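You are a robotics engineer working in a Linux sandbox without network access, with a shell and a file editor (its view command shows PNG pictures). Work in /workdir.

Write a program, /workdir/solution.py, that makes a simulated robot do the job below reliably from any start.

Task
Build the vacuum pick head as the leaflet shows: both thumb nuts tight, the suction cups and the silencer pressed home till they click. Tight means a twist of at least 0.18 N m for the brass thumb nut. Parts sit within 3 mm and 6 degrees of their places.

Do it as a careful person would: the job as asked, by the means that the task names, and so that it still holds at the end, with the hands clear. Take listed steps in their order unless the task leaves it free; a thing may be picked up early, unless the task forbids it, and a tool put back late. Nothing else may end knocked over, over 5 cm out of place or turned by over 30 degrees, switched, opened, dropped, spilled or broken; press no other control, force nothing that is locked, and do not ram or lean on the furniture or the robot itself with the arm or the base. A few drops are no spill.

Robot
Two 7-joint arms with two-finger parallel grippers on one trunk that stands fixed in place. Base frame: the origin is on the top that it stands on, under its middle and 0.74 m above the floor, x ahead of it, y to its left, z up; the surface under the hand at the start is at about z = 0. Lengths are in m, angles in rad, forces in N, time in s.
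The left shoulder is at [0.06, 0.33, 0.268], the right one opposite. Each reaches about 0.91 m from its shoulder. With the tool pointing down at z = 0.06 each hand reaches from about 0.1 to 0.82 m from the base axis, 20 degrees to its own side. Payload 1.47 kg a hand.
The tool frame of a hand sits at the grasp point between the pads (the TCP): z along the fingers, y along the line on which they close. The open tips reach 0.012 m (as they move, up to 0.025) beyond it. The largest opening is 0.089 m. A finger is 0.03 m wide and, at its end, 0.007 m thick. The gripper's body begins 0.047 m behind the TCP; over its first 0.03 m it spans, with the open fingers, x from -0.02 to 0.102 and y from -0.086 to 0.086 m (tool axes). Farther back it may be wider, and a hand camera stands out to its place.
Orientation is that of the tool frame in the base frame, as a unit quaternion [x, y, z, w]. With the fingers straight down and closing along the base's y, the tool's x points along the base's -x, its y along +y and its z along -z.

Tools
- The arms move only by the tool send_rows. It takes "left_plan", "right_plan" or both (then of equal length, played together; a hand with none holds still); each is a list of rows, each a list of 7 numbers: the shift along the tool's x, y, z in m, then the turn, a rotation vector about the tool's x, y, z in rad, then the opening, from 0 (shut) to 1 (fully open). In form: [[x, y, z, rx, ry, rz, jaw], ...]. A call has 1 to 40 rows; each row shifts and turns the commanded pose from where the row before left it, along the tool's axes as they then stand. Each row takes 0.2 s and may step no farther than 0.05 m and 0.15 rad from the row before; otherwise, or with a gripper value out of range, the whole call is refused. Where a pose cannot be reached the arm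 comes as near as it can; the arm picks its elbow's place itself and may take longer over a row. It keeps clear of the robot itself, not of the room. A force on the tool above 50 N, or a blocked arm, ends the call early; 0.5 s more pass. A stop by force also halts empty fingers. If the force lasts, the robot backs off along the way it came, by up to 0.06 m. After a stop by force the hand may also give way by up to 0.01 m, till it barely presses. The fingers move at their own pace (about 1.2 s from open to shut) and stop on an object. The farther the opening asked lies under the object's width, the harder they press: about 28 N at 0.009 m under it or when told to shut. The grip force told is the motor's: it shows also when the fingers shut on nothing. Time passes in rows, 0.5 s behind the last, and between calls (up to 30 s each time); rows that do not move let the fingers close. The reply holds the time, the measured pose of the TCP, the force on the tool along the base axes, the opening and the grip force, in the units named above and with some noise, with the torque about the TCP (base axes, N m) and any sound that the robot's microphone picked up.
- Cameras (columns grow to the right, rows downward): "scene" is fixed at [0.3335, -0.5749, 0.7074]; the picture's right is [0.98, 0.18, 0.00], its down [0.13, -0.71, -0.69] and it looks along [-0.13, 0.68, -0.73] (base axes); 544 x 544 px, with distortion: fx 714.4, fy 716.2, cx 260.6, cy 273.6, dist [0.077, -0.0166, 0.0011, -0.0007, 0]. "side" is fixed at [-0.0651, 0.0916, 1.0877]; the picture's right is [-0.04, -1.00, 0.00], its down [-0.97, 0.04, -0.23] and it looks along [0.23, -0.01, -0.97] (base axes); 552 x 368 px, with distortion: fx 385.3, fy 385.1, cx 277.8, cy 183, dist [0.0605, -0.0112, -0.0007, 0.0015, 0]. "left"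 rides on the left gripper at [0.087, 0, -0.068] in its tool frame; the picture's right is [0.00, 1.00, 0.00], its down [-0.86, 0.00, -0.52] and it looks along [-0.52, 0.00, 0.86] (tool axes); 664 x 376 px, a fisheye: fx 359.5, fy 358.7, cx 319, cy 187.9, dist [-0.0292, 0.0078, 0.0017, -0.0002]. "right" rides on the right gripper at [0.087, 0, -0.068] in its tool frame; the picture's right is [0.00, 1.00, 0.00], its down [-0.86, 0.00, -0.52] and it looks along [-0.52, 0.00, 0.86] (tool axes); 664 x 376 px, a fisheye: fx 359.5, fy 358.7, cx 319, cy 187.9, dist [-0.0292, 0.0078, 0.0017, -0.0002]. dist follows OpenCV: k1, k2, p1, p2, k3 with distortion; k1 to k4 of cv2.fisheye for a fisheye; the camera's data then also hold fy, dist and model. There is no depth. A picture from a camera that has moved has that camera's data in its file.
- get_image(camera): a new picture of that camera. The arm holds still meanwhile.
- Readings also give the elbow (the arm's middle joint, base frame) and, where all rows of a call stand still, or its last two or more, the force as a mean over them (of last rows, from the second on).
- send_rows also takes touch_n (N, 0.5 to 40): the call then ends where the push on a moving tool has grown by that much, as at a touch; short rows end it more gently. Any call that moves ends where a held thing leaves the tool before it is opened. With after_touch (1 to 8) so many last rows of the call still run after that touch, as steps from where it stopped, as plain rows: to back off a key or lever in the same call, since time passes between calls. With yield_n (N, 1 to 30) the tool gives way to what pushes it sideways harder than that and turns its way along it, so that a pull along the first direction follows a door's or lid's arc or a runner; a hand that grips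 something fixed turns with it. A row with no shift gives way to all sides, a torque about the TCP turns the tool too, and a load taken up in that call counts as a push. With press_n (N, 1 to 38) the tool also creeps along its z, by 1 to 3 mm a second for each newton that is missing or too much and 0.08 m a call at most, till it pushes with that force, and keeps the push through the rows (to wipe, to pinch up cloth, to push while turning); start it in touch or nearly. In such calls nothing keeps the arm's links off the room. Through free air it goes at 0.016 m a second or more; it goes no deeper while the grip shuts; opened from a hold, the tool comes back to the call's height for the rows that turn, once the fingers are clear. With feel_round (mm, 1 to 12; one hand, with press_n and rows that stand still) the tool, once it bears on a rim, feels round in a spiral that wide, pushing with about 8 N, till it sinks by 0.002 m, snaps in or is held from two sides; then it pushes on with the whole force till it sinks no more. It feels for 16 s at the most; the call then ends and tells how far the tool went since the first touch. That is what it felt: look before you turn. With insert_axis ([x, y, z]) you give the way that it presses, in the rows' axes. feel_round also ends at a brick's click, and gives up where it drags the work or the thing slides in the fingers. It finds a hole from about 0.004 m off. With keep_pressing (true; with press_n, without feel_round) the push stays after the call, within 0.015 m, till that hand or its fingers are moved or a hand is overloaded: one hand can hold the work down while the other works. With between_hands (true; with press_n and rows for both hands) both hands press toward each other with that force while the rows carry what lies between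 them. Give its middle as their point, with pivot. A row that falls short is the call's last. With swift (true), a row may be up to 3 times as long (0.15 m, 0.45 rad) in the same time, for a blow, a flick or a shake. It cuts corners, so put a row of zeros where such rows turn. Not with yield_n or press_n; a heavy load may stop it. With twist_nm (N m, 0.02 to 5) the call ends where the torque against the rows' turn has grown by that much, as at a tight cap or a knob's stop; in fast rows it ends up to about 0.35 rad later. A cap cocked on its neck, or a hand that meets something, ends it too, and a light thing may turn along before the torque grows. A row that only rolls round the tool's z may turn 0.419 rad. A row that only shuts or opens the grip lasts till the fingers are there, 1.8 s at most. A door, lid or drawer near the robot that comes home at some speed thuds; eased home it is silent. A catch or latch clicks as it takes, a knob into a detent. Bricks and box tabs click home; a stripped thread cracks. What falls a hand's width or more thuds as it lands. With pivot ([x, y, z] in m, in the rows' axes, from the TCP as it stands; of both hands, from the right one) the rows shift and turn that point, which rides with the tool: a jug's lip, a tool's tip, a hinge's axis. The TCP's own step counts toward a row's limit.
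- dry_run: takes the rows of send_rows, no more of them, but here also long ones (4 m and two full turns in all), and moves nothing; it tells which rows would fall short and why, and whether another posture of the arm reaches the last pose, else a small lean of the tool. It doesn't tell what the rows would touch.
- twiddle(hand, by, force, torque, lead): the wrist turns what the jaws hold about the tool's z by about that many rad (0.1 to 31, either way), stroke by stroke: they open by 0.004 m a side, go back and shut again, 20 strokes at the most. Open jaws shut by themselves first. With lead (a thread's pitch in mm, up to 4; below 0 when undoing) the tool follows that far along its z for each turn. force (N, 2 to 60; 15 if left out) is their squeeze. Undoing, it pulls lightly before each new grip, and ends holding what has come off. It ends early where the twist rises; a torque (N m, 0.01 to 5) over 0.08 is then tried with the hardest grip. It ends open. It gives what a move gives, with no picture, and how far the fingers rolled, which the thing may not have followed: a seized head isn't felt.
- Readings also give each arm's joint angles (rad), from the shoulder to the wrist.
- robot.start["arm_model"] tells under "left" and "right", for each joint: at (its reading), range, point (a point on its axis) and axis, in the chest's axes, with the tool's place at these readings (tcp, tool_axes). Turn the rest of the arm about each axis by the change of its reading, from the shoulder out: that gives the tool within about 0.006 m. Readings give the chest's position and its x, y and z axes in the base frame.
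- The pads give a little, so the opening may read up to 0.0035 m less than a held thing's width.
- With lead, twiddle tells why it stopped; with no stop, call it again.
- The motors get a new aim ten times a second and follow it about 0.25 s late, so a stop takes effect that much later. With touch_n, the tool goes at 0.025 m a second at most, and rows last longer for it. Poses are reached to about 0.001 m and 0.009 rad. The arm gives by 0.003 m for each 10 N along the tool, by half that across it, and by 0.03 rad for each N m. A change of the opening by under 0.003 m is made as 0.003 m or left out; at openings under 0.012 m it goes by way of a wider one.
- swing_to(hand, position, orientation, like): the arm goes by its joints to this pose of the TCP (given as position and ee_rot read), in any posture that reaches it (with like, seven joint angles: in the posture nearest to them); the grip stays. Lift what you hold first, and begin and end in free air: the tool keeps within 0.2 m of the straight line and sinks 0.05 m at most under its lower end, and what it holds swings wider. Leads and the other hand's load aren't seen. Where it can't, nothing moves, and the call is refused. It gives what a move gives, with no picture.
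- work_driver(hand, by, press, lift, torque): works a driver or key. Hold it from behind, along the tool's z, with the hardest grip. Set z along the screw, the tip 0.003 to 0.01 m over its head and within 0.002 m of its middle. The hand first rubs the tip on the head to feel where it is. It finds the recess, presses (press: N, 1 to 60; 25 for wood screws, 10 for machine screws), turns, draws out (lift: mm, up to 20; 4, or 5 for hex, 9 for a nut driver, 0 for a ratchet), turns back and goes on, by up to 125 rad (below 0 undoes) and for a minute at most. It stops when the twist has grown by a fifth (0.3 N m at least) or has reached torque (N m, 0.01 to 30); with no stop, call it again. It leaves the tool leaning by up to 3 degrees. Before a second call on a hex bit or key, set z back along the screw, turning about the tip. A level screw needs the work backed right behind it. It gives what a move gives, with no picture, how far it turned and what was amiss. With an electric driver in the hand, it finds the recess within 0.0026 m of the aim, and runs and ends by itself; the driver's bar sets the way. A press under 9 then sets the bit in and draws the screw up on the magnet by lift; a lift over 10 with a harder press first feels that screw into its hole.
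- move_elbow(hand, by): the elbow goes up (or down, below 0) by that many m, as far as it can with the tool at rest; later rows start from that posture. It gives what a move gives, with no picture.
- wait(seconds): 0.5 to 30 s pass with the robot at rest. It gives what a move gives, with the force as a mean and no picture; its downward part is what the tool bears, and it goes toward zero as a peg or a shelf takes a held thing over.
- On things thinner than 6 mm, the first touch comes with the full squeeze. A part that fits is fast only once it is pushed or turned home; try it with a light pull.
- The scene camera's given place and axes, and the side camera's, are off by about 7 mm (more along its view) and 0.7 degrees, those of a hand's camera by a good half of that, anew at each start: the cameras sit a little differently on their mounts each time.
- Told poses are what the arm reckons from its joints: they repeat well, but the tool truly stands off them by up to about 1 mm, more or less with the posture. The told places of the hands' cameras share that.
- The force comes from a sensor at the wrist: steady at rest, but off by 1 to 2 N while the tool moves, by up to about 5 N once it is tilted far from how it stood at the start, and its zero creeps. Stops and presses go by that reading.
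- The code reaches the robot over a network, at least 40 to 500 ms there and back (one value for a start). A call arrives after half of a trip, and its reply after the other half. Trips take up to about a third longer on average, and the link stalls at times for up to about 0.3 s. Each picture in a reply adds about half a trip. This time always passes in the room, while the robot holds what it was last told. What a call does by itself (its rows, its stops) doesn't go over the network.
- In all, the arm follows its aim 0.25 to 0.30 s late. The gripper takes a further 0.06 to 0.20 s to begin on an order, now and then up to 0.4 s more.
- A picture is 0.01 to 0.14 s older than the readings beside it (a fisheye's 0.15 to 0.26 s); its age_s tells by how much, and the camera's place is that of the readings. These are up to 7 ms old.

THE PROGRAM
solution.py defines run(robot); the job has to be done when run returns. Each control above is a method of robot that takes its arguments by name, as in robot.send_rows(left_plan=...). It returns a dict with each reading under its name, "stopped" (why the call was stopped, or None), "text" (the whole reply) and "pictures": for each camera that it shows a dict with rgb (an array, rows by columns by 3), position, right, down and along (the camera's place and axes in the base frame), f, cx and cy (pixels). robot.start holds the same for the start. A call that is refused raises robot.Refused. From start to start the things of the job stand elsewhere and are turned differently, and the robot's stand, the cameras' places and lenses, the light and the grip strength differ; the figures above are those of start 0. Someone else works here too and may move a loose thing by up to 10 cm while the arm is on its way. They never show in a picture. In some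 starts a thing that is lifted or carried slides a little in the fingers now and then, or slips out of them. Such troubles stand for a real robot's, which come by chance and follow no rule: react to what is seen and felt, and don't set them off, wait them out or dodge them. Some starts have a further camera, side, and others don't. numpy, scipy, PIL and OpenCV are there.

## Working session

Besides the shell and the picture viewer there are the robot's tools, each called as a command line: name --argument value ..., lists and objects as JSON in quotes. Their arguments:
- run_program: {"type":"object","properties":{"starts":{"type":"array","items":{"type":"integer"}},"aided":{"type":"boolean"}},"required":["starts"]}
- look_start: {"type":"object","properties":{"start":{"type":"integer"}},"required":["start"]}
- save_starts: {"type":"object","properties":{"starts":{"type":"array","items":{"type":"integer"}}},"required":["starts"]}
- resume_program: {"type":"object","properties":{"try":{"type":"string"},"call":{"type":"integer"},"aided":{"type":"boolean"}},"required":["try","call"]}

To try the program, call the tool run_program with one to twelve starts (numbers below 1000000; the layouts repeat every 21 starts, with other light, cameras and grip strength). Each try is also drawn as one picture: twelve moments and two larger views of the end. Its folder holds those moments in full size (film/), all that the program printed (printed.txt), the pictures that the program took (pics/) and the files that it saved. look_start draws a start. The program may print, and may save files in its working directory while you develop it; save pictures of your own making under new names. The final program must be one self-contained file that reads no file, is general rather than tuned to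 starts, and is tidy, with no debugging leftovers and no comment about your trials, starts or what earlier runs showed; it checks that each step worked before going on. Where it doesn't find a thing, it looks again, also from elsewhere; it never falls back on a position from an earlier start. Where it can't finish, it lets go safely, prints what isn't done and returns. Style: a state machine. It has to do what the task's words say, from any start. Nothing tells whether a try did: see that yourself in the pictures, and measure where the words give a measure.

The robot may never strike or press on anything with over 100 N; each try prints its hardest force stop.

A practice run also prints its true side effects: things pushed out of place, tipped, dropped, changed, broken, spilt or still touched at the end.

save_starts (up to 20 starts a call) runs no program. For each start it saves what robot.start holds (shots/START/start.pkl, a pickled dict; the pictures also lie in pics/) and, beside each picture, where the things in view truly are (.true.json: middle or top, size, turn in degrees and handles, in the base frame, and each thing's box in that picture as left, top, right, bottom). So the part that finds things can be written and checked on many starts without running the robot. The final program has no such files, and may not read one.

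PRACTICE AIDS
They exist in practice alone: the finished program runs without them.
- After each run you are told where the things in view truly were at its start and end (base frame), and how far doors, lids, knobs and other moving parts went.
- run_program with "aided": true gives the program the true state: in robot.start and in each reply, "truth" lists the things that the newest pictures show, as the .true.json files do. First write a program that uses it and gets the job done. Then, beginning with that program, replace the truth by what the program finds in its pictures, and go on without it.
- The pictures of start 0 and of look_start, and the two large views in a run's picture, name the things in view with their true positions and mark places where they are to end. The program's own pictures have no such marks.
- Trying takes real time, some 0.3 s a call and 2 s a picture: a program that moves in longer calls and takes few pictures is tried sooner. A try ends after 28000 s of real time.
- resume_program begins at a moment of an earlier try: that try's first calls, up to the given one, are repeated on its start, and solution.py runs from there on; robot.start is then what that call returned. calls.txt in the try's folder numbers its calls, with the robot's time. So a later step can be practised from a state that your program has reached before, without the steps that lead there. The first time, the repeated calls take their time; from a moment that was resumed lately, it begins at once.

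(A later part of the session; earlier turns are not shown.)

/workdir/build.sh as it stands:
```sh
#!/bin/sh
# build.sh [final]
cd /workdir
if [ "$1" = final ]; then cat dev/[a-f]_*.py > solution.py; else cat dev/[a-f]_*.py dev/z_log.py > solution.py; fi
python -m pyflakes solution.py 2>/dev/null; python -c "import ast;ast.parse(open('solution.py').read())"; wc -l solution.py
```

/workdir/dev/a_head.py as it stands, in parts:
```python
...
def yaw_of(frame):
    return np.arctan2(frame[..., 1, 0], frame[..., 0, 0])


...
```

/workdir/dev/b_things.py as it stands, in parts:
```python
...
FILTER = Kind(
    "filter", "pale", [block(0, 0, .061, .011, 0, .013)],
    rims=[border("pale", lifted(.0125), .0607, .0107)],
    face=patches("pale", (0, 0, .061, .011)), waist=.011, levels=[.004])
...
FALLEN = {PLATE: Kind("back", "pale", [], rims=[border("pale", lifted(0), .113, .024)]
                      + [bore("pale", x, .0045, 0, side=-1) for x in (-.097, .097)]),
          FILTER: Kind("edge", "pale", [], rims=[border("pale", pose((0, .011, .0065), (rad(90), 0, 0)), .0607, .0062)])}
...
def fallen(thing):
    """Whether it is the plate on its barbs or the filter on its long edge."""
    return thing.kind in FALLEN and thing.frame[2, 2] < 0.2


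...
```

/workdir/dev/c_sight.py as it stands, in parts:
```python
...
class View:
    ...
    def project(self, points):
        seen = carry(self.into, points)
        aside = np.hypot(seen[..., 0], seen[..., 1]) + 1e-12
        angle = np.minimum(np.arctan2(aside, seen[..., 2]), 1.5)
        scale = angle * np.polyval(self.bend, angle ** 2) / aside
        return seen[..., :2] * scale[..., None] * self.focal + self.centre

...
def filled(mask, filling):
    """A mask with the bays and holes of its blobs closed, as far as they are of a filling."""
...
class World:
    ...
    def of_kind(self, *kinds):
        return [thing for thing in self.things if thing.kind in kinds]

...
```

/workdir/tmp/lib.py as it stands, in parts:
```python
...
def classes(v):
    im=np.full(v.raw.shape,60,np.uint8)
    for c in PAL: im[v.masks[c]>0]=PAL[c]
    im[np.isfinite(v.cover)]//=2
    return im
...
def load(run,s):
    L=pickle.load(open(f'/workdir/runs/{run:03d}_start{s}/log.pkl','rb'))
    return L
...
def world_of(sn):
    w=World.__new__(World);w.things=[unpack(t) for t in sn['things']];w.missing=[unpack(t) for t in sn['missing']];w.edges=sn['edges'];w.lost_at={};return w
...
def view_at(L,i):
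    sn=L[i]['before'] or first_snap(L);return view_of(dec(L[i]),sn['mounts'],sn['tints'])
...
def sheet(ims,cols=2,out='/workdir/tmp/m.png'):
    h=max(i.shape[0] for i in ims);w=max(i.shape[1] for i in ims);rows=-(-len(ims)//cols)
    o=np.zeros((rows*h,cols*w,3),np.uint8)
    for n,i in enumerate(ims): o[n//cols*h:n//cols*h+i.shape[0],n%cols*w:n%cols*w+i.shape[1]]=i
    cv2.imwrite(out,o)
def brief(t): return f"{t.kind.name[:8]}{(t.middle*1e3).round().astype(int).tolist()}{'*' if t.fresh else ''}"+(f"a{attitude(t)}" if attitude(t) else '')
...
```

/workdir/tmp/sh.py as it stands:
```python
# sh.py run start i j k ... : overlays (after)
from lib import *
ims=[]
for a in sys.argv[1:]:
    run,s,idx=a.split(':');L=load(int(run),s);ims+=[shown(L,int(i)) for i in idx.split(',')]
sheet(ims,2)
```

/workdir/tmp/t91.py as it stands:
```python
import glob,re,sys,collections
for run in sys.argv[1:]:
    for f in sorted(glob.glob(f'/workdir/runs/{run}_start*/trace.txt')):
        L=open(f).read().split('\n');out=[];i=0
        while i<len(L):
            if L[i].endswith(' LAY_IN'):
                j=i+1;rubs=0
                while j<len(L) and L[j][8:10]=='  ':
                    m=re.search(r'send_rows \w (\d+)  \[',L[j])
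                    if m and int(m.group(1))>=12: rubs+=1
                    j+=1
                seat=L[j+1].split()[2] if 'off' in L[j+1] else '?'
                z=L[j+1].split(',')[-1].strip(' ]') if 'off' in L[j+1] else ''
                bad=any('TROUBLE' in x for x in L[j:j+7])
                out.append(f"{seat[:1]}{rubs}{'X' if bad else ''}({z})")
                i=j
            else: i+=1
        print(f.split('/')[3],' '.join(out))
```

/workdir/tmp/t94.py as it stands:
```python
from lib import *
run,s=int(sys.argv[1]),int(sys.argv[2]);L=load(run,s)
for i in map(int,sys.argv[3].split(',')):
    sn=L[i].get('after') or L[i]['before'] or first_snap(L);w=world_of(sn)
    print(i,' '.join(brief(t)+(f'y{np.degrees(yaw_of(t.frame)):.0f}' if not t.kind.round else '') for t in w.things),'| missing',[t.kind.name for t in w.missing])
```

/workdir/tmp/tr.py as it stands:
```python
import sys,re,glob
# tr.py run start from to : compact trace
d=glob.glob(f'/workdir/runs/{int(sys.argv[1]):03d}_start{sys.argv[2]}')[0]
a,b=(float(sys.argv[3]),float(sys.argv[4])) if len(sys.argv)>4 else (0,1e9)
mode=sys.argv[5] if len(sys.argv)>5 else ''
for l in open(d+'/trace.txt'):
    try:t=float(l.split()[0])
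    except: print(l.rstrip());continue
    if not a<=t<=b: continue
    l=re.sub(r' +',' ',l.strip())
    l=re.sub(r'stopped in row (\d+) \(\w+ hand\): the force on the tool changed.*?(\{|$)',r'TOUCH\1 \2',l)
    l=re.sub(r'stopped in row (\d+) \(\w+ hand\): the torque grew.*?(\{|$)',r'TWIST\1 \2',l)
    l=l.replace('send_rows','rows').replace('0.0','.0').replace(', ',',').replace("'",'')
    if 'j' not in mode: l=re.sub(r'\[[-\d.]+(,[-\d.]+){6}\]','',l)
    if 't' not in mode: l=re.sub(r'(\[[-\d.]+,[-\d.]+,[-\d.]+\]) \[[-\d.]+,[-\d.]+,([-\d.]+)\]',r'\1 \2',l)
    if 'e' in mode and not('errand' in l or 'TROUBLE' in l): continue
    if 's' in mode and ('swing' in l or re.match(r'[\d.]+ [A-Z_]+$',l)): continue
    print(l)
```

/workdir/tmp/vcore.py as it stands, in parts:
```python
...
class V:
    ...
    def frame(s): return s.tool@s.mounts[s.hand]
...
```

resume_program --try "039_start199" --call 57 --aided true

```text
start 199: the program ran to its end; ended at 231 s after 89 calls; force stops 0; side effects: none; picture: runs/043_start199/film.png
truly, at the start (base frame, m): sintered filter middle [0.205, 0.29, 0.007], turned 122.0 degrees; hard gasket middle [0.225, -0.584, 0.016], turned 91.0 degrees; cup plate middle [0.389, -0.561, 0.01], turned -78.0 degrees; brass thumb nut middle [0.289, -0.047, 0.008], turned 111.0 degrees; brass thumb nut middle [0.284, 0.062, 0.008], turned -112.0 degrees; suction cup middle [0.151, -0.197, 0.012], turned 169.0 degrees; suction cup middle [0.219, 0.103, 0.012], turned 7.0 degrees; suction cup middle [0.391, -0.172, 0.012], turned -4.0 degrees; suction cup middle [0.05, 0.124, 0.012], turned 39.0 degrees; suction cup middle [0.309, 0.145, 0.012], turned -96.0 degrees; plug-in silencer middle [0.061, 0.052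, 0.02], turned -180.0 degrees; vacuum manifold middle [0.24, -0.235, 0.024], turned 90.0 degrees; peg board middle [0.15, 0.075, 0.011], turned 90.0 degrees
truly, at the end (base frame, m): sintered filter middle [0.313, -0.242, 0.021], turned 121.0 degrees; hard gasket middle [0.225, -0.584, 0.016], turned 91.0 degrees; cup plate middle [0.389, -0.561, 0.01], turned -78.0 degrees; brass thumb nut middle [0.289, -0.047, 0.008], turned 111.0 degrees; brass thumb nut middle [0.284, 0.062, 0.008], turned -112.0 degrees; suction cup middle [0.151, -0.197, 0.012], turned 169.0 degrees; suction cup middle [0.219, 0.103, 0.012], turned 7.0 degrees; suction cup middle [0.391, -0.172, 0.012], turned -4.0 degrees; suction cup middle [0.05, 0.124, 0.012], turned 39.0 degrees; suction cup middle [0.309, 0.145, 0.012], turned -96.0 degrees; plug-in silencer middle [0.061, 0.052, 0.02], turned -180.0 degrees
The pick head is built.
clock 230.7 pictures 8 cpu 7
```

```bash
cd /workdir/tmp; export OMP_NUM_THREADS=1; python tr.py 043 199 0 215 | grep -v swing | cut -c1-150 | sed -n '3,200p' | grep -v "rows . 4 \|CHOOSE"; python - <<'E'
from lib import *
L=load(43,199)
for i in range(1,8): print(i,[(t['centre'],t['yaw'],t['tilt']) for t in L[i]['truth'] if t['name']=='sintered filter'],[(brief(p),np.degrees([yaw_of(p.frame),np.arctan2(*p.frame[2,1:3]),np.arcsin(p.frame[2,0])]).round(1)) for p in world_of(L[i]['after']).of_kind(FILTER)])
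E
python sh.py 43:199:3,4
```

```text
87.4 errand right filter att 0 -> aside cost 1.7 open .038 lean 15 [0.2210 0.2642 .0280] [0.2600 0.2400 .0000] cpu 0.5
87.4 APPROACH
93.2 rows r 1 [0.2266 0.2550 0.1116] [-0.4,-0.3,.0] -.02 .0374 
94.4 picture 1
94.4 errand right filter att 0 -> aside cost 1.0 open .038 lean 15 [0.2211 0.2635 .0279] [0.2600 0.2400 .0000] cpu 0.4
94.4 GRASP
98.3 rows r 5 {touch_n: 4} [0.2210 0.2633 .0280] [-0.3,-0.8,0.8] -.04 .0374 
99.7 rows r 1 [0.2212 0.2635 .0285] [-0.1,0.1,2.2] -.03 .0215 
101.1 TURN_OVER
112.2 rows l 1 [0.3802 0.2072 0.1602] [0.9,.0,-0.8] -0.1 .0456 
113.2 rows l 2 [0.3377 0.1641 0.1595] [1.1,0.2,-0.9] -.09 .0456 
116.0 rows l 11 {touch_n: 4} [0.3100 0.1363 0.1599] [1.2,0.2,-0.8] -0.11 .0456 
117.6 rows l 1 [0.3101 0.1364 0.1598] [0.9,-0.1,-1.0] -.08 .0133 
119.9 rows r 1 [0.3364 .0831 0.1822] [-0.6,-0.4,.0] -.04 .0417 
127.9 CARRY
131.5 picture 2
131.5 SET_DOWN
133.8 rows l 6 [0.3216 0.2183 .0447] [-0.2,-1.0,-0.2] -.01 .0129 
135.9 rows l 8 {touch_n: 3} [0.3223 0.2185 .0299] [0.2,-0.2,0.6] .0 .0129  TOUCH7 
136.7 rows l 1 [0.3221 0.2186 .0299] [1.0,-0.3,2.5] .0 .0129 
136.7 RELEASE
138.1 rows l 1 [0.3220 0.2185 .0291] [.0,0.1,-0.2] .01 .0378 
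140.6 picture 3
140.6 errand left filter att 1 -> aside cost 1.1 open .029 lean 2 [0.3195 0.2212 .0275] [0.3735 0.1800 .0110] cpu 1.1
140.6 GRASP
143.5 rows l 1 [0.3214 0.2185 0.1144] [-0.1,0.2,-0.3] .0 .0289 
146.6 rows l 5 {touch_n: 4} [0.3187 0.2212 .0276] [0.2,0.2,-0.4] .0 .0289 
148.2 rows l 1 [0.3186 0.2212 .0276] [0.2,-0.1,-0.3] .0 .0133 
149.7 TURN_OVER
158.5 rows r 1 [0.3650 -.0259 0.1604] [-1.9,-0.4,1.5] -.06 .0456 
159.9 rows r 3 [0.3048 -.0267 0.1601] [-1.8,-0.6,1.6] -0.1 .0456 
162.5 rows r 10 {touch_n: 4} [0.2649 -.0262 0.1598] [-1.9,-0.6,1.5] -.09 .0456 
163.9 rows r 1 [0.2652 -.0262 0.1596] [-1.9,-0.2,1.7] -.09 .0218 
165.2 rows l 1 [0.2466 .0270 0.1746] [.0,-0.5,-0.2] -.02 .0328 
172.4 CARRY
176.3 picture 4
176.3 SET_DOWN
178.4 rows r 6 [0.3599 -.0456 .0473] [-0.7,-0.5,-0.1] .0 .0215 
180.8 rows r 8 {touch_n: 3} [0.3599 -.0451 .0266] [-0.7,-0.4,0.5] .01 .0215  TOUCH8 
180.8 RELEASE
182.0 rows r 1 [0.3596 -.0459 .0265] [-0.4,-0.1,-0.2] .0 .0374 
184.5 picture 5
184.5 errand right filter att 0 -> filter in its pocket cost 1.6 open .038 lean 0 [0.3598 -.0216 .0281] [0.3119 -0.2409 .0145] cpu 0.8
184.5 GRASP
188.8 rows r 6 {touch_n: 4} [0.3598 -.0225 .0282] [-0.8,-0.4,-0.1] .0 .0374 
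190.2 rows r 1 [0.3598 -.0226 .0281] [-0.7,-0.3,.0] .0 .0215 
191.7 CARRY
194.8 picture 6
194.8 LAY_IN
197.0 rows r 6 [0.3134 -0.2418 .0646] [-0.2,-0.1,0.2] -.01 .0215 
199.6 rows r 8 {touch_n: 3} [0.3139 -0.2423 .0498] [-0.4,-0.2,0.1] .01 .0215  TOUCH8 
200.4 rows r 1 [0.3140 -0.2422 .0497] [-1.6,-0.2,2.8] -.02 .0215 
201.2 rows r 1 [0.3140 -0.2422 .0497] [-1.6,-0.2,2.9] -.02 .0215 
202.0 rows r 1 [0.3140 -0.2422 .0497] [-3.2,-0.5,6.0] -.02 .0215 
202.8 rows r 1 [0.3140 -0.2422 .0497] [-3.2,-0.6,6.1] -.02 .0215 
203.6 rows r 1 [0.3140 -0.2422 .0497] [-4.5,-1.0,9.1] -.02 .0215 
207.1 rows r 14 [0.3143 -0.2419 .0495] [-4.6,-1.3,9.3] .02 .0215 
210.5 rows r 14 [0.3147 -0.2424 .0495] [-1.9,-3.1,8.3] .07 .0215 
213.9 rows r 14 [0.3146 -0.2421 .0495] [-4.4,-1.3,9.4] .02 .0215 
1 [([0.205, 0.29, 0.007], 122.0, 0)] [('filter[205, 290, 6]*', array([121.7,  -0. ,   0. ]))]
2 [([0.392, 0.255, 0.091], 135.0, 90)] []
3 [([0.339, 0.202, 0.011], 135.0, 90)] [('filter[338, 203, 13]*a1', array([135.1,  90. ,   1.7]))]
4 [([0.283, -0.022, 0.091], 90.0, 180)] []
5 [([0.359, -0.022, 0.007], 90.0, 180)] [('filter[360, -22, 7]*', array([89.6, -0. , -0. ]))]
6 [([0.377, -0.203, 0.106], 120.0, 180)] []
7 [([0.313, -0.242, 0.021], 121.0, 180)] []
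```

View /workdir/tmp/m.png

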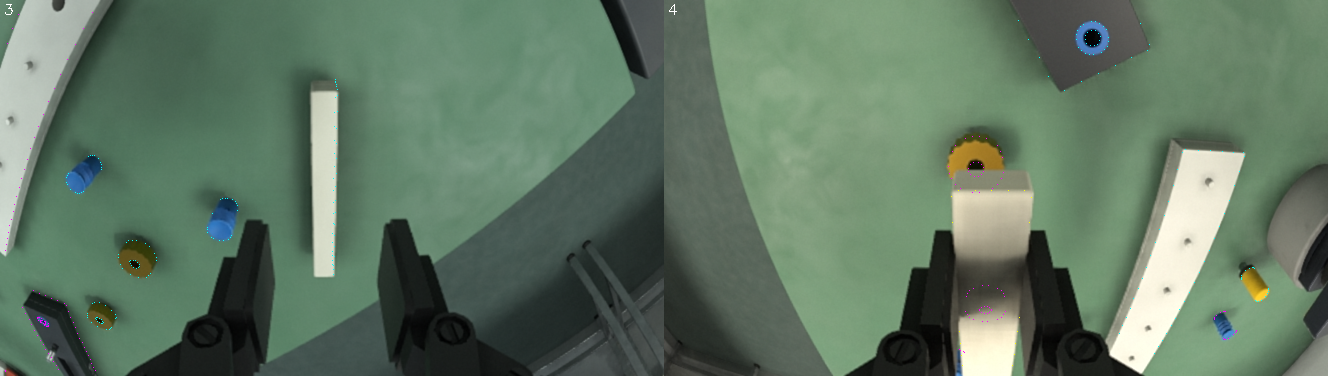

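```bash
cd /workdir/tmp; export OMP_NUM_THREADS=1
python t91.py 37 39 | tail -30; python sh.py 39:194:15,16 37:183:12 37:191:13
```

```text
(no output)
```

View /workdir/tmp/m.png

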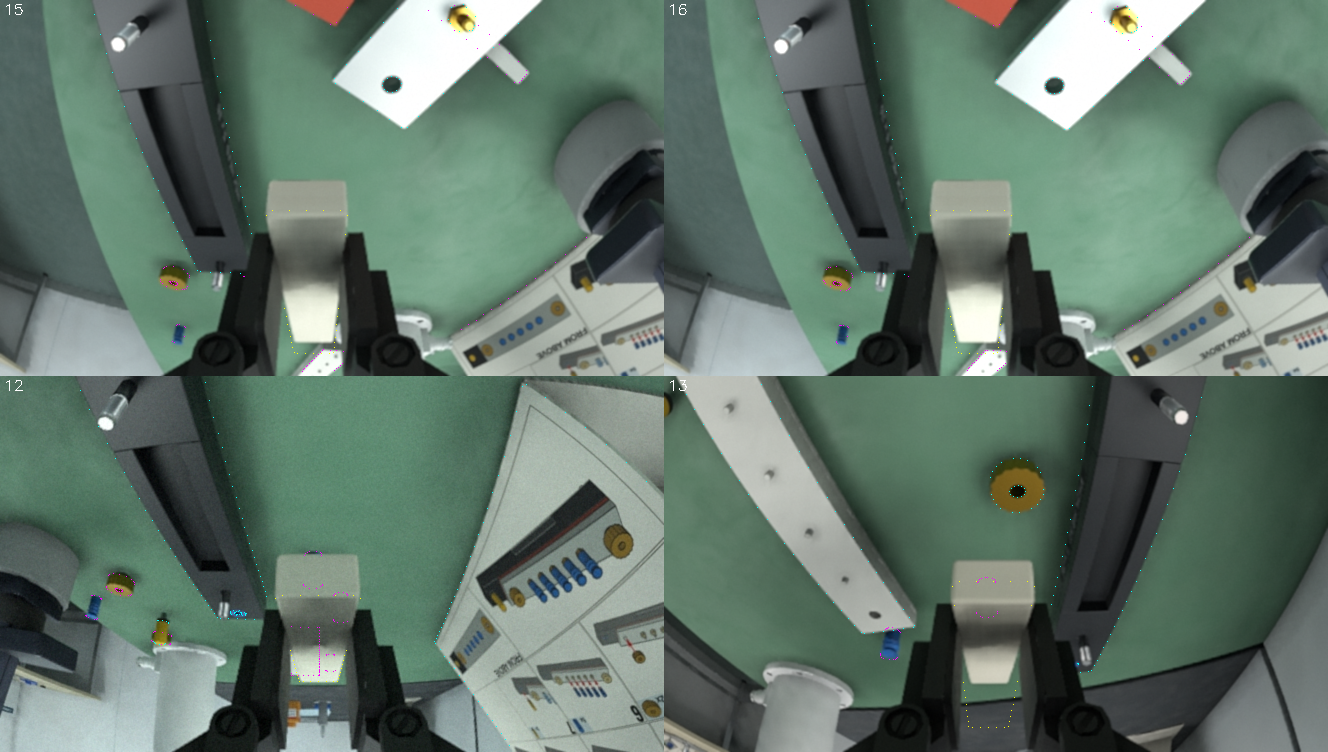

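```bash
cd /workdir/tmp; export OMP_NUM_THREADS=1; python tr.py 039 200 225 720 e | cut -c1-150; grep -c SEARCH ../runs/039_start200/trace.txt;  grep -c SEARCH ../runs/037_start184/trace.txt
```

```text
231.4 errand left thumb nut att 0 -> thumb nut 1 tight cost 1.1 open .044 lean 0 [0.3083 0.1064 .0319] [0.3194 -0.2039 .0359] cpu 0.4
237.2 errand left thumb nut att 0 -> thumb nut 1 tight cost 1.1 open .044 lean 0 [0.3080 0.1048 .0319] [0.3194 -0.2039 .0359] cpu 0.3
244.3 TROUBLE GRASP stopped in row 4 (left hand): the held thing left the tool; the commanded pose is now the measured one
248.0 errand left suction cup att 0 -> aside cost 2.6 open .031 lean -15 [0.3459 .0571 .0441] [0.2800 0.1000 .0000] cpu 1.6
274.2 errand left suction cup att 0 -> aside cost 2.0 open .031 lean -15 [.0802 .0524 .0491] [0.2000 .0800 .0000] cpu 1.4
280.8 errand left suction cup att 0 -> aside cost 1.5 open .031 lean -15 [.0801 .0525 .0491] [0.2000 .0800 .0000] cpu 0.9
300.3 errand left suction cup att 0 -> aside cost 2.6 open .031 lean -15 [0.3457 .0590 .0441] [0.2800 0.1000 .0000] cpu 3.5
308.2 errand left thumb nut att 0 -> aside cost 2.2 open .044 lean -15 [.0826 .0548 .0299] [0.2600 0.1000 .0000] cpu 3.0
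316.9 errand left thumb nut att 0 -> aside cost 1.8 open .044 lean -15 [.0819 .0546 .0299] [0.2600 0.1000 .0000] cpu 2.6
337.1 errand left thumb nut att 0 -> thumb nut 1 tight cost 1.3 open .044 lean 0 [0.2598 .0989 .0319] [0.3194 -0.2035 .0364] cpu 0.3
340.5 errand left thumb nut att 0 -> thumb nut 1 tight cost 1.1 open .044 lean 0 [0.2596 .0995 .0319] [0.3194 -0.2035 .0364] cpu 0.2
44.0 errand left suction cup att 0 -> aside cost 2.6 open .031 lean -15 [0.3458 .0575 .0441] [0.3400 .0000 .0000] cpu 1.5
458.7 errand left suction cup att 0 -> aside cost 2.5 open .031 lean -15 [0.3459 .0587 .0441] [0.2800 0.1000 .0000] cpu 1.5
478.5 errand left suction cup att 0 -> aside cost 2.5 open .031 lean -15 [0.3456 .0583 .0441] [0.2800 0.1000 .0000] cpu 1.6
519.1 errand left thumb nut att 1 -> aside cost 10.7 open .049 lean 0 [0.3356 .0838 .0249] [0.2760 .0731 .0140] cpu 19.3
544.0 errand left suction cup att 0 -> aside cost 2.7 open .031 lean -15 [0.3462 .0573 .0441] [0.3400 .0000 .0000] cpu 1.7
564.1 errand left suction cup att 0 -> aside cost 2.6 open .031 lean -15 [0.3458 .0588 .0441] [0.2800 0.1000 .0000] cpu 1.6
583.5 errand left suction cup att 0 -> aside cost 2.5 open .031 lean -15 [0.3461 .0589 .0441] [0.2800 0.1000 .0000] cpu 1.6
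605.7 errand left suction cup att 0 -> aside cost 2.5 open .031 lean -15 [0.3460 .0587 .0441] [0.2800 0.1000 .0000] cpu 1.6
605.7 TROUBLE APPROACH no grasp stands up to a closer look
61.0 errand left suction cup att 0 -> aside cost 3.8 open .031 lean 15 [0.3506 .0507 .0441] [0.3400 .0000 .0000] cpu 2.4
617.7 errand left suction cup att 0 -> aside cost 3.3 open .031 lean 15 [0.3509 .0501 .0441] [0.3400 .0000 .0000] cpu 1.7
638.5 errand left thumb nut att 2 -> aside cost 8.3 open .044 lean -30 [0.3346 .0677 .0312] [0.2800 0.1277 .0177] cpu 7.9
651.1 errand left thumb nut att 2 -> aside cost 8.2 open .044 lean -30 [0.3341 .0671 .0312] [0.2800 0.1277 .0177] cpu 8.2
680.7 errand left thumb nut att 0 -> thumb nut 2 tight cost 1.4 open .044 lean 0 [0.2835 0.1443 .0319] [0.4181 -.0342 .0359] cpu 0.4
685.1 errand left thumb nut att 0 -> thumb nut 2 tight cost 1.0 open .044 lean 0 [0.2838 0.1441 .0319] [0.4181 -.0342 .0359] cpu 0.2
31
19
```

```bash
cd /workdir/tmp; export OMP_NUM_THREADS=1; grep -n "picture\|errand\|SEARCH" ../runs/039_start200/trace.txt | awk '{print $2,$3,$4,$5,$6}' | tr '\n' ';' | cut -c700-3600; echo; python t94.py 39 200 20,21,22 | cut -c1-900; python sh.py 39:200:20,21,22,23
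```

```text
ft suction cup;255.1 picture 22  ;255.1 SEARCH   ;260.2 picture 23  ;260.2 SEARCH   ;265.6 picture 24  ;265.6 SEARCH   ;271.0 picture 25  ;271.0 SEARCH   ;274.2 picture 26  ;274.2 errand left suction cup;280.8 picture 27  ;280.8 errand left suction cup;291.7 picture 28  ;300.3 picture 29  ;300.3 errand left suction cup;308.2 picture 30  ;308.2 errand left thumb nut;316.9 picture 31  ;316.9 errand left thumb nut;328.8 picture 32  ;337.1 picture 33  ;337.1 errand left thumb nut;340.5 picture 34  ;340.5 errand left thumb nut;351.7 picture 35  ;440.0 picture 36  ;440.0 errand left suction cup;447.2 picture 37  ;447.2 SEARCH   ;452.4 picture 38  ;452.4 SEARCH   ;455.8 picture 39  ;455.8 SEARCH   ;458.7 picture 40  ;458.7 errand left suction cup;464.9 picture 41  ;464.9 SEARCH   ;469.8 picture 42  ;469.8 SEARCH   ;473.0 picture 43  ;473.0 SEARCH   ;475.5 picture 44  ;475.5 SEARCH   ;478.5 picture 45  ;478.5 errand left suction cup;485.1 picture 46  ;485.1 SEARCH   ;490.0 picture 47  ;490.0 SEARCH   ;493.2 picture 48  ;493.2 SEARCH   ;495.8 picture 49  ;495.8 SEARCH   ;498.4 picture 50  ;498.4 SEARCH   ;500.8 picture 51  ;500.8 SEARCH   ;504.5 picture 52  ;504.5 SEARCH   ;508.0 picture 53  ;508.0 SEARCH   ;510.9 picture 54  ;510.9 SEARCH   ;515.6 picture 55  ;515.6 SEARCH   ;519.1 picture 56  ;519.1 errand left thumb nut;544.0 picture 57  ;544.0 errand left suction cup;551.7 picture 58  ;551.7 SEARCH   ;556.5 picture 59  ;556.5 SEARCH   ;560.7 picture 60  ;560.7 SEARCH   ;564.1 picture 61  ;564.1 errand left suction cup;571.8 picture 62  ;571.8 SEARCH   ;576.8 picture 63  ;576.8 SEARCH   ;580.0 picture 64  ;580.0 SEARCH   ;583.5 picture 65  ;583.5 errand left suction cup;590.9 picture 66  ;590.9 SEARCH   ;596.8 picture 67  ;596.8 SEARCH   ;600.0 picture 68  ;600.0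 SEARCH   ;602.6 picture 69  ;602.6 SEARCH   ;605.7 picture 70  ;605.7 errand left suction cup;610.0 picture 71  ;610.0 errand left suction cup;617.7 picture 72  ;617.7 errand left suction cup;629.9 picture 73  ;638.5 picture 74  ;638.5 errand left thumb nut;651.1 picture 75  ;651.1 errand left thumb nut;670.1 picture 76  ;680.7 picture 77  ;680.7 errand left thumb nut;685.1 picture 78  ;685.1 errand left thumb nut;695.9 picture 79  ;787.1 picture 80  ;787.1 errand left suction cup;792.1 picture 81  ;792.1 errand left suction cup;802.1 picture 82  ;818.7 picture 83  ;818.7 errand left suction cup;822.0 picture 84  ;822.0 errand left suction cup;831.4 picture 85  ;848.6 picture 86  ;848.6 errand left suction cup;852.1 picture 87  ;852.1 errand left suction cup;862.0 picture 88  ;879.1 picture 89  ;879.1 errand left suction cup;883.0 picture 90  ;883.0 errand left suction cup;893.0 picture 91  ;918.4 picture 92  ;918.4 errand left suction cup;922.7 picture 93  ;922.7 errand left suction cup;932.7 picture 94  ;947.4 picture 95  ;947.4 errand left silencer att;951.2 picture 96  ;951.2 errand left sile

20 suction [77, 52, 28] leaflet[511, 341, 2]y-103 thumb nu[79, 53, 8] plate re[84, 577, 7]y100 peg boar[229, -112, 8]y90 manifold[381, -99, 12]y60 silencer[164, -170, 19] suction [300, -86, 12] suction [83, -48, 12] thumb nu[308, 105, 8]* suction [345, 59, 12]* suction [222, -6, 28]* | missing []
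21 suction [77, 52, 28] leaflet[511, 341, 2]y-103 thumb nu[79, 53, 8] plate re[84, 577, 7]y100 peg boar[229, -112, 8]y90 manifold[381, -99, 12]y60 silencer[164, -170, 19] suction [300, -86, 12] suction [83, -48, 12] thumb nu[335, 70, 8]*a2 suction [349, 54, 12]* suction [222, -7, 28]* | missing []
22 leaflet[511, 341, 2]y-103 plate re[84, 577, 7]y100 manifold[381, -99, 12]y60 silencer[164, -170, 19] peg boar[229, -111, 8]*y90 thumb nu[78, 53, 8]* suction [349, 55, 12]* suction [300, -84, 12]* suction [223, -6, 29]* suction [82, -47, 12]* suction [77, 52, 29]* | missing []
```

View /workdir/tmp/m.png

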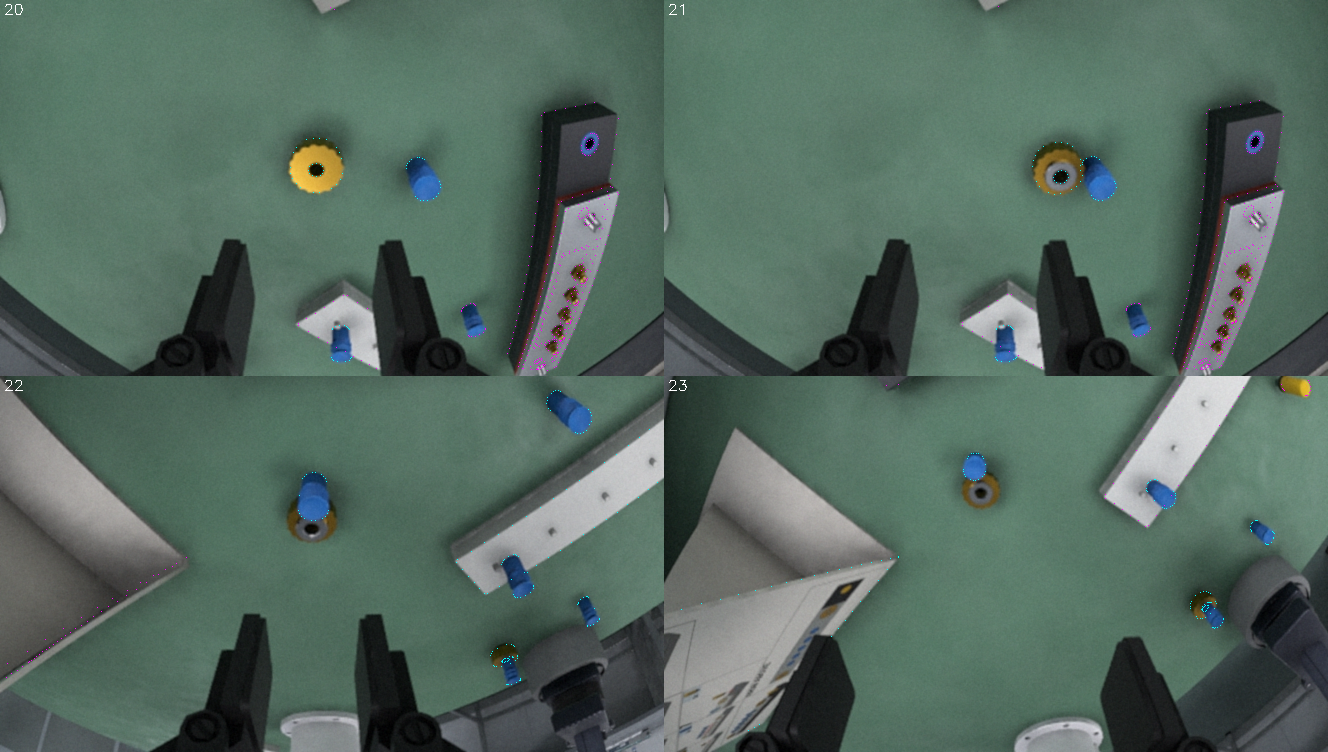

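```bash
cd /workdir/tmp; export OMP_NUM_THREADS=1; cat t58.py | head -30; cat > t101.py <<'E'
from lib import *
L=load(39,200);ims=[]
for i in (22,23,24,38):
    v=view_at(L,i);c=v.project(np.array([.335,.07,.008])).astype(int)
    m=filled(v.masks['gold'],1-v.masks['table'])
    cr=lambda im:cv2.resize(im[max(c[1]-45,0):c[1]+45,max(c[0]-45,0):c[0]+45],None,fx=3,fy=3,interpolation=cv2.INTER_NEAREST)
    ims+=[cr(v.raw[...,::-1]),cr(classes(v)),cr(np.dstack([m*255]*3))]
sheet(ims,6)
E
python t101.py
```

```text
# regression for round parts: replay every picture with round parts wiped; count right / wrong by kind & attitude & distance
from lib import *
import collections
C=collections.Counter();bad=[];t0=time.time();n=0
for a in sys.argv[1:]:
    run,ss=a.split(':')
    for s in ss.split(','):
        L=load(int(run),s)
        for i,l in enumerate(L):
            sn=l['before']
            if not sn or not l.get('truth') or (i%2 and run!='17'): continue
            v=view_at(L,i);w=world_of(l.get('after') or sn);w.things=[t for t in w.things if not t.kind.round];held=[]
            if sn['held']: held=[unpack((l.get('after') or sn)['held'] or sn['held'])]
            w.note_round_parts(v,held);n+=1
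            for t in w.things:
                if not t.kind.round: continue
                far=np.linalg.norm(t.middle-v.eye);z='near' if far<.3 else 'far'
                x=min((x for x in l['truth'] if x['name'] in NAMES and NAMES[x['name']].round),key=lambda x:np.linalg.norm(t.middle-x['centre']),default=None)
                if x is None or np.linalg.norm(t.middle-x['centre'])>.03: r='ghost'
                elif NAMES[x['name']] is not t.kind: r='kind'
                elif round(x['tilt']/90)!=attitude(t): r='att'
                elif np.linalg.norm(t.middle-x['centre'])>max(.003,.016*far): r='off'
                else: r='ok'
                C[z,t.kind.name[:5],r]+=1
                if r!='ok' and z=='near': bad.append(f'{run}:{s}:{i}:{r}:{brief(t)}')
            l['pic'].pop('rgb')
for z in('near','far'):
    for k in('thumb','silen','sucti'): print(z,k,{r:C[z,k,r] for r in('ok','off','att','kind','ghost')})
print(bad);print(n,'pictures',round((time.time()-t0)/n,2))
```

View /workdir/tmp/m.png

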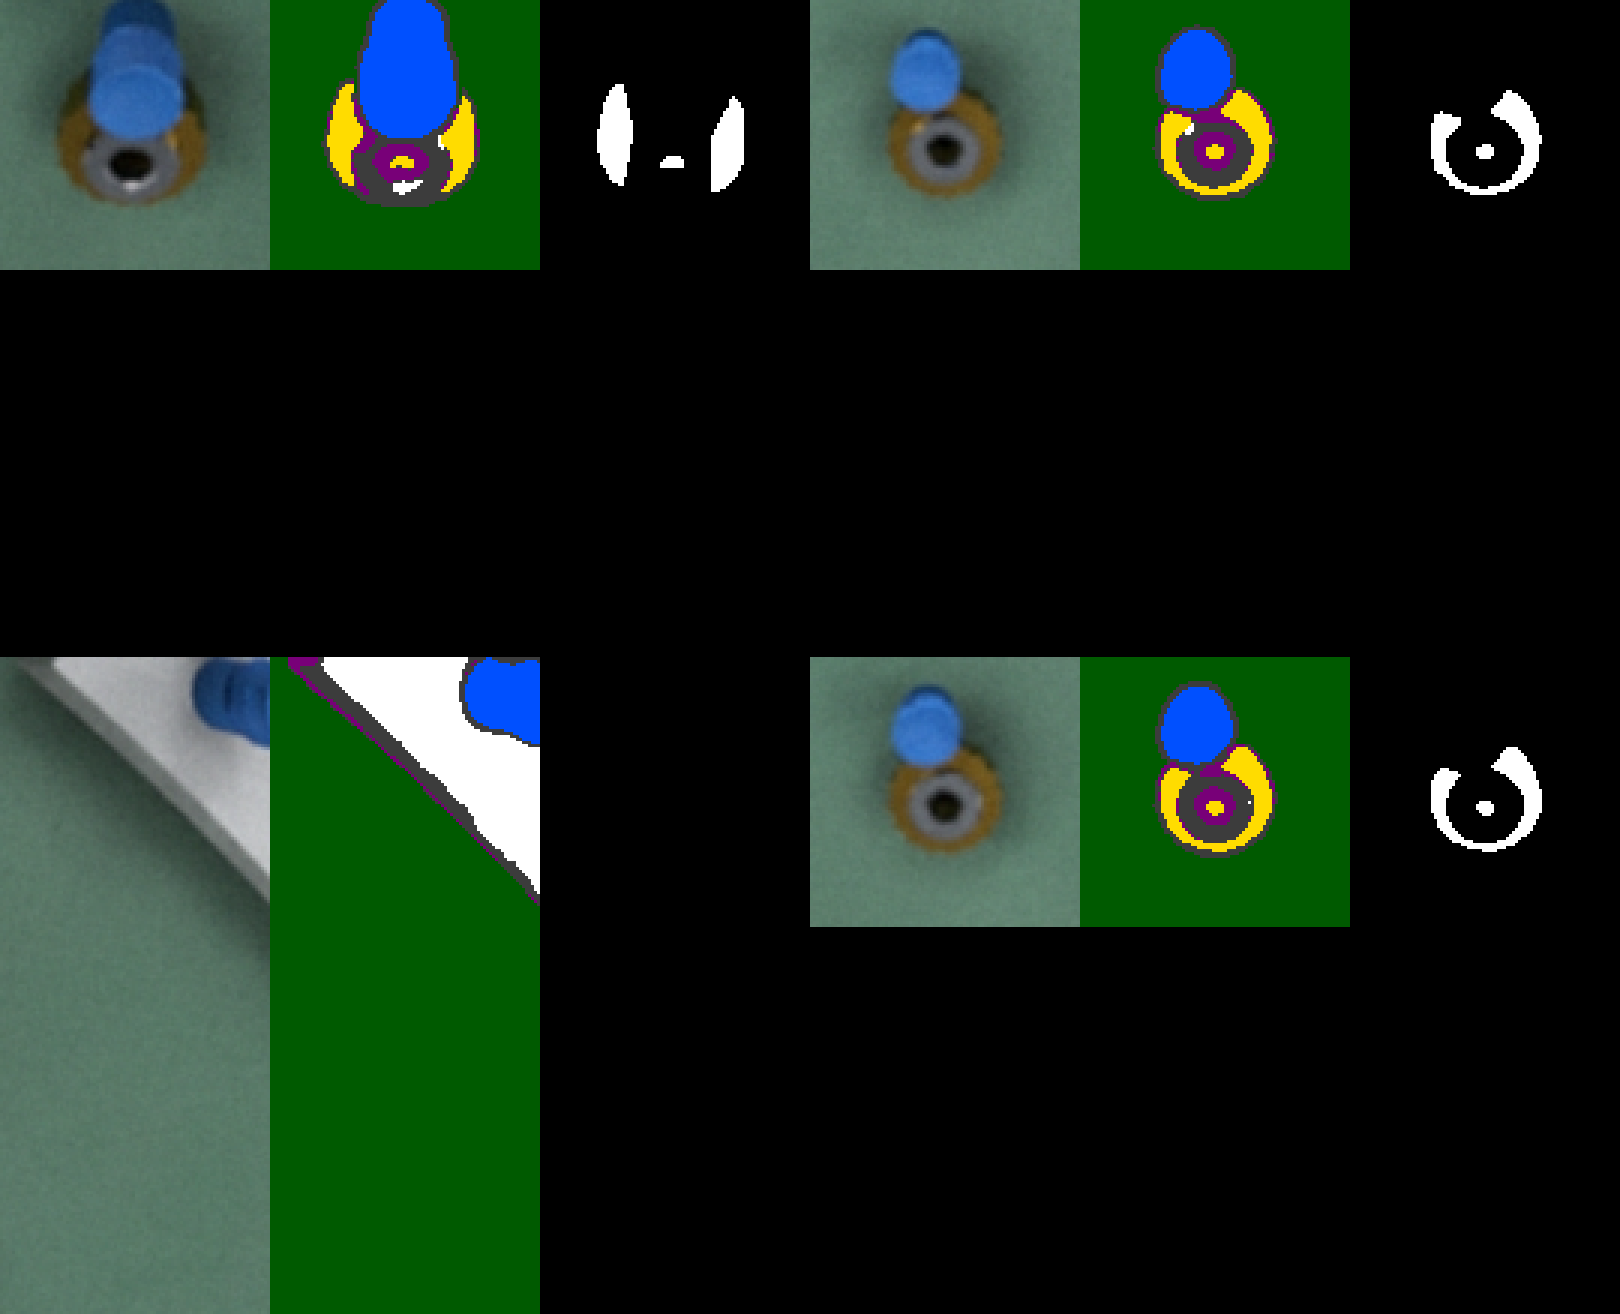

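```bash
cd /workdir && ./build.sh && wc -l dev/*.py solution.py
```

```text
2483 solution.py
   235 dev/a_head.py
   301 dev/b_things.py
   631 dev/c_sight.py
   606 dev/d_plan.py
    34 dev/e1.py
    12 dev/e2.py
    38 dev/e3.py
    39 dev/e4.py
   122 dev/e5.py
   162 dev/e_arms.py
   479 dev/f_job.py
    30 dev/x_drop.py
    13 dev/x_lift.py
    32 dev/x_post.py
    35 dev/x_survey.py
    69 dev/xlib.py
    69 dev/z_log.py
  2483 solution.py
  5390 total
```

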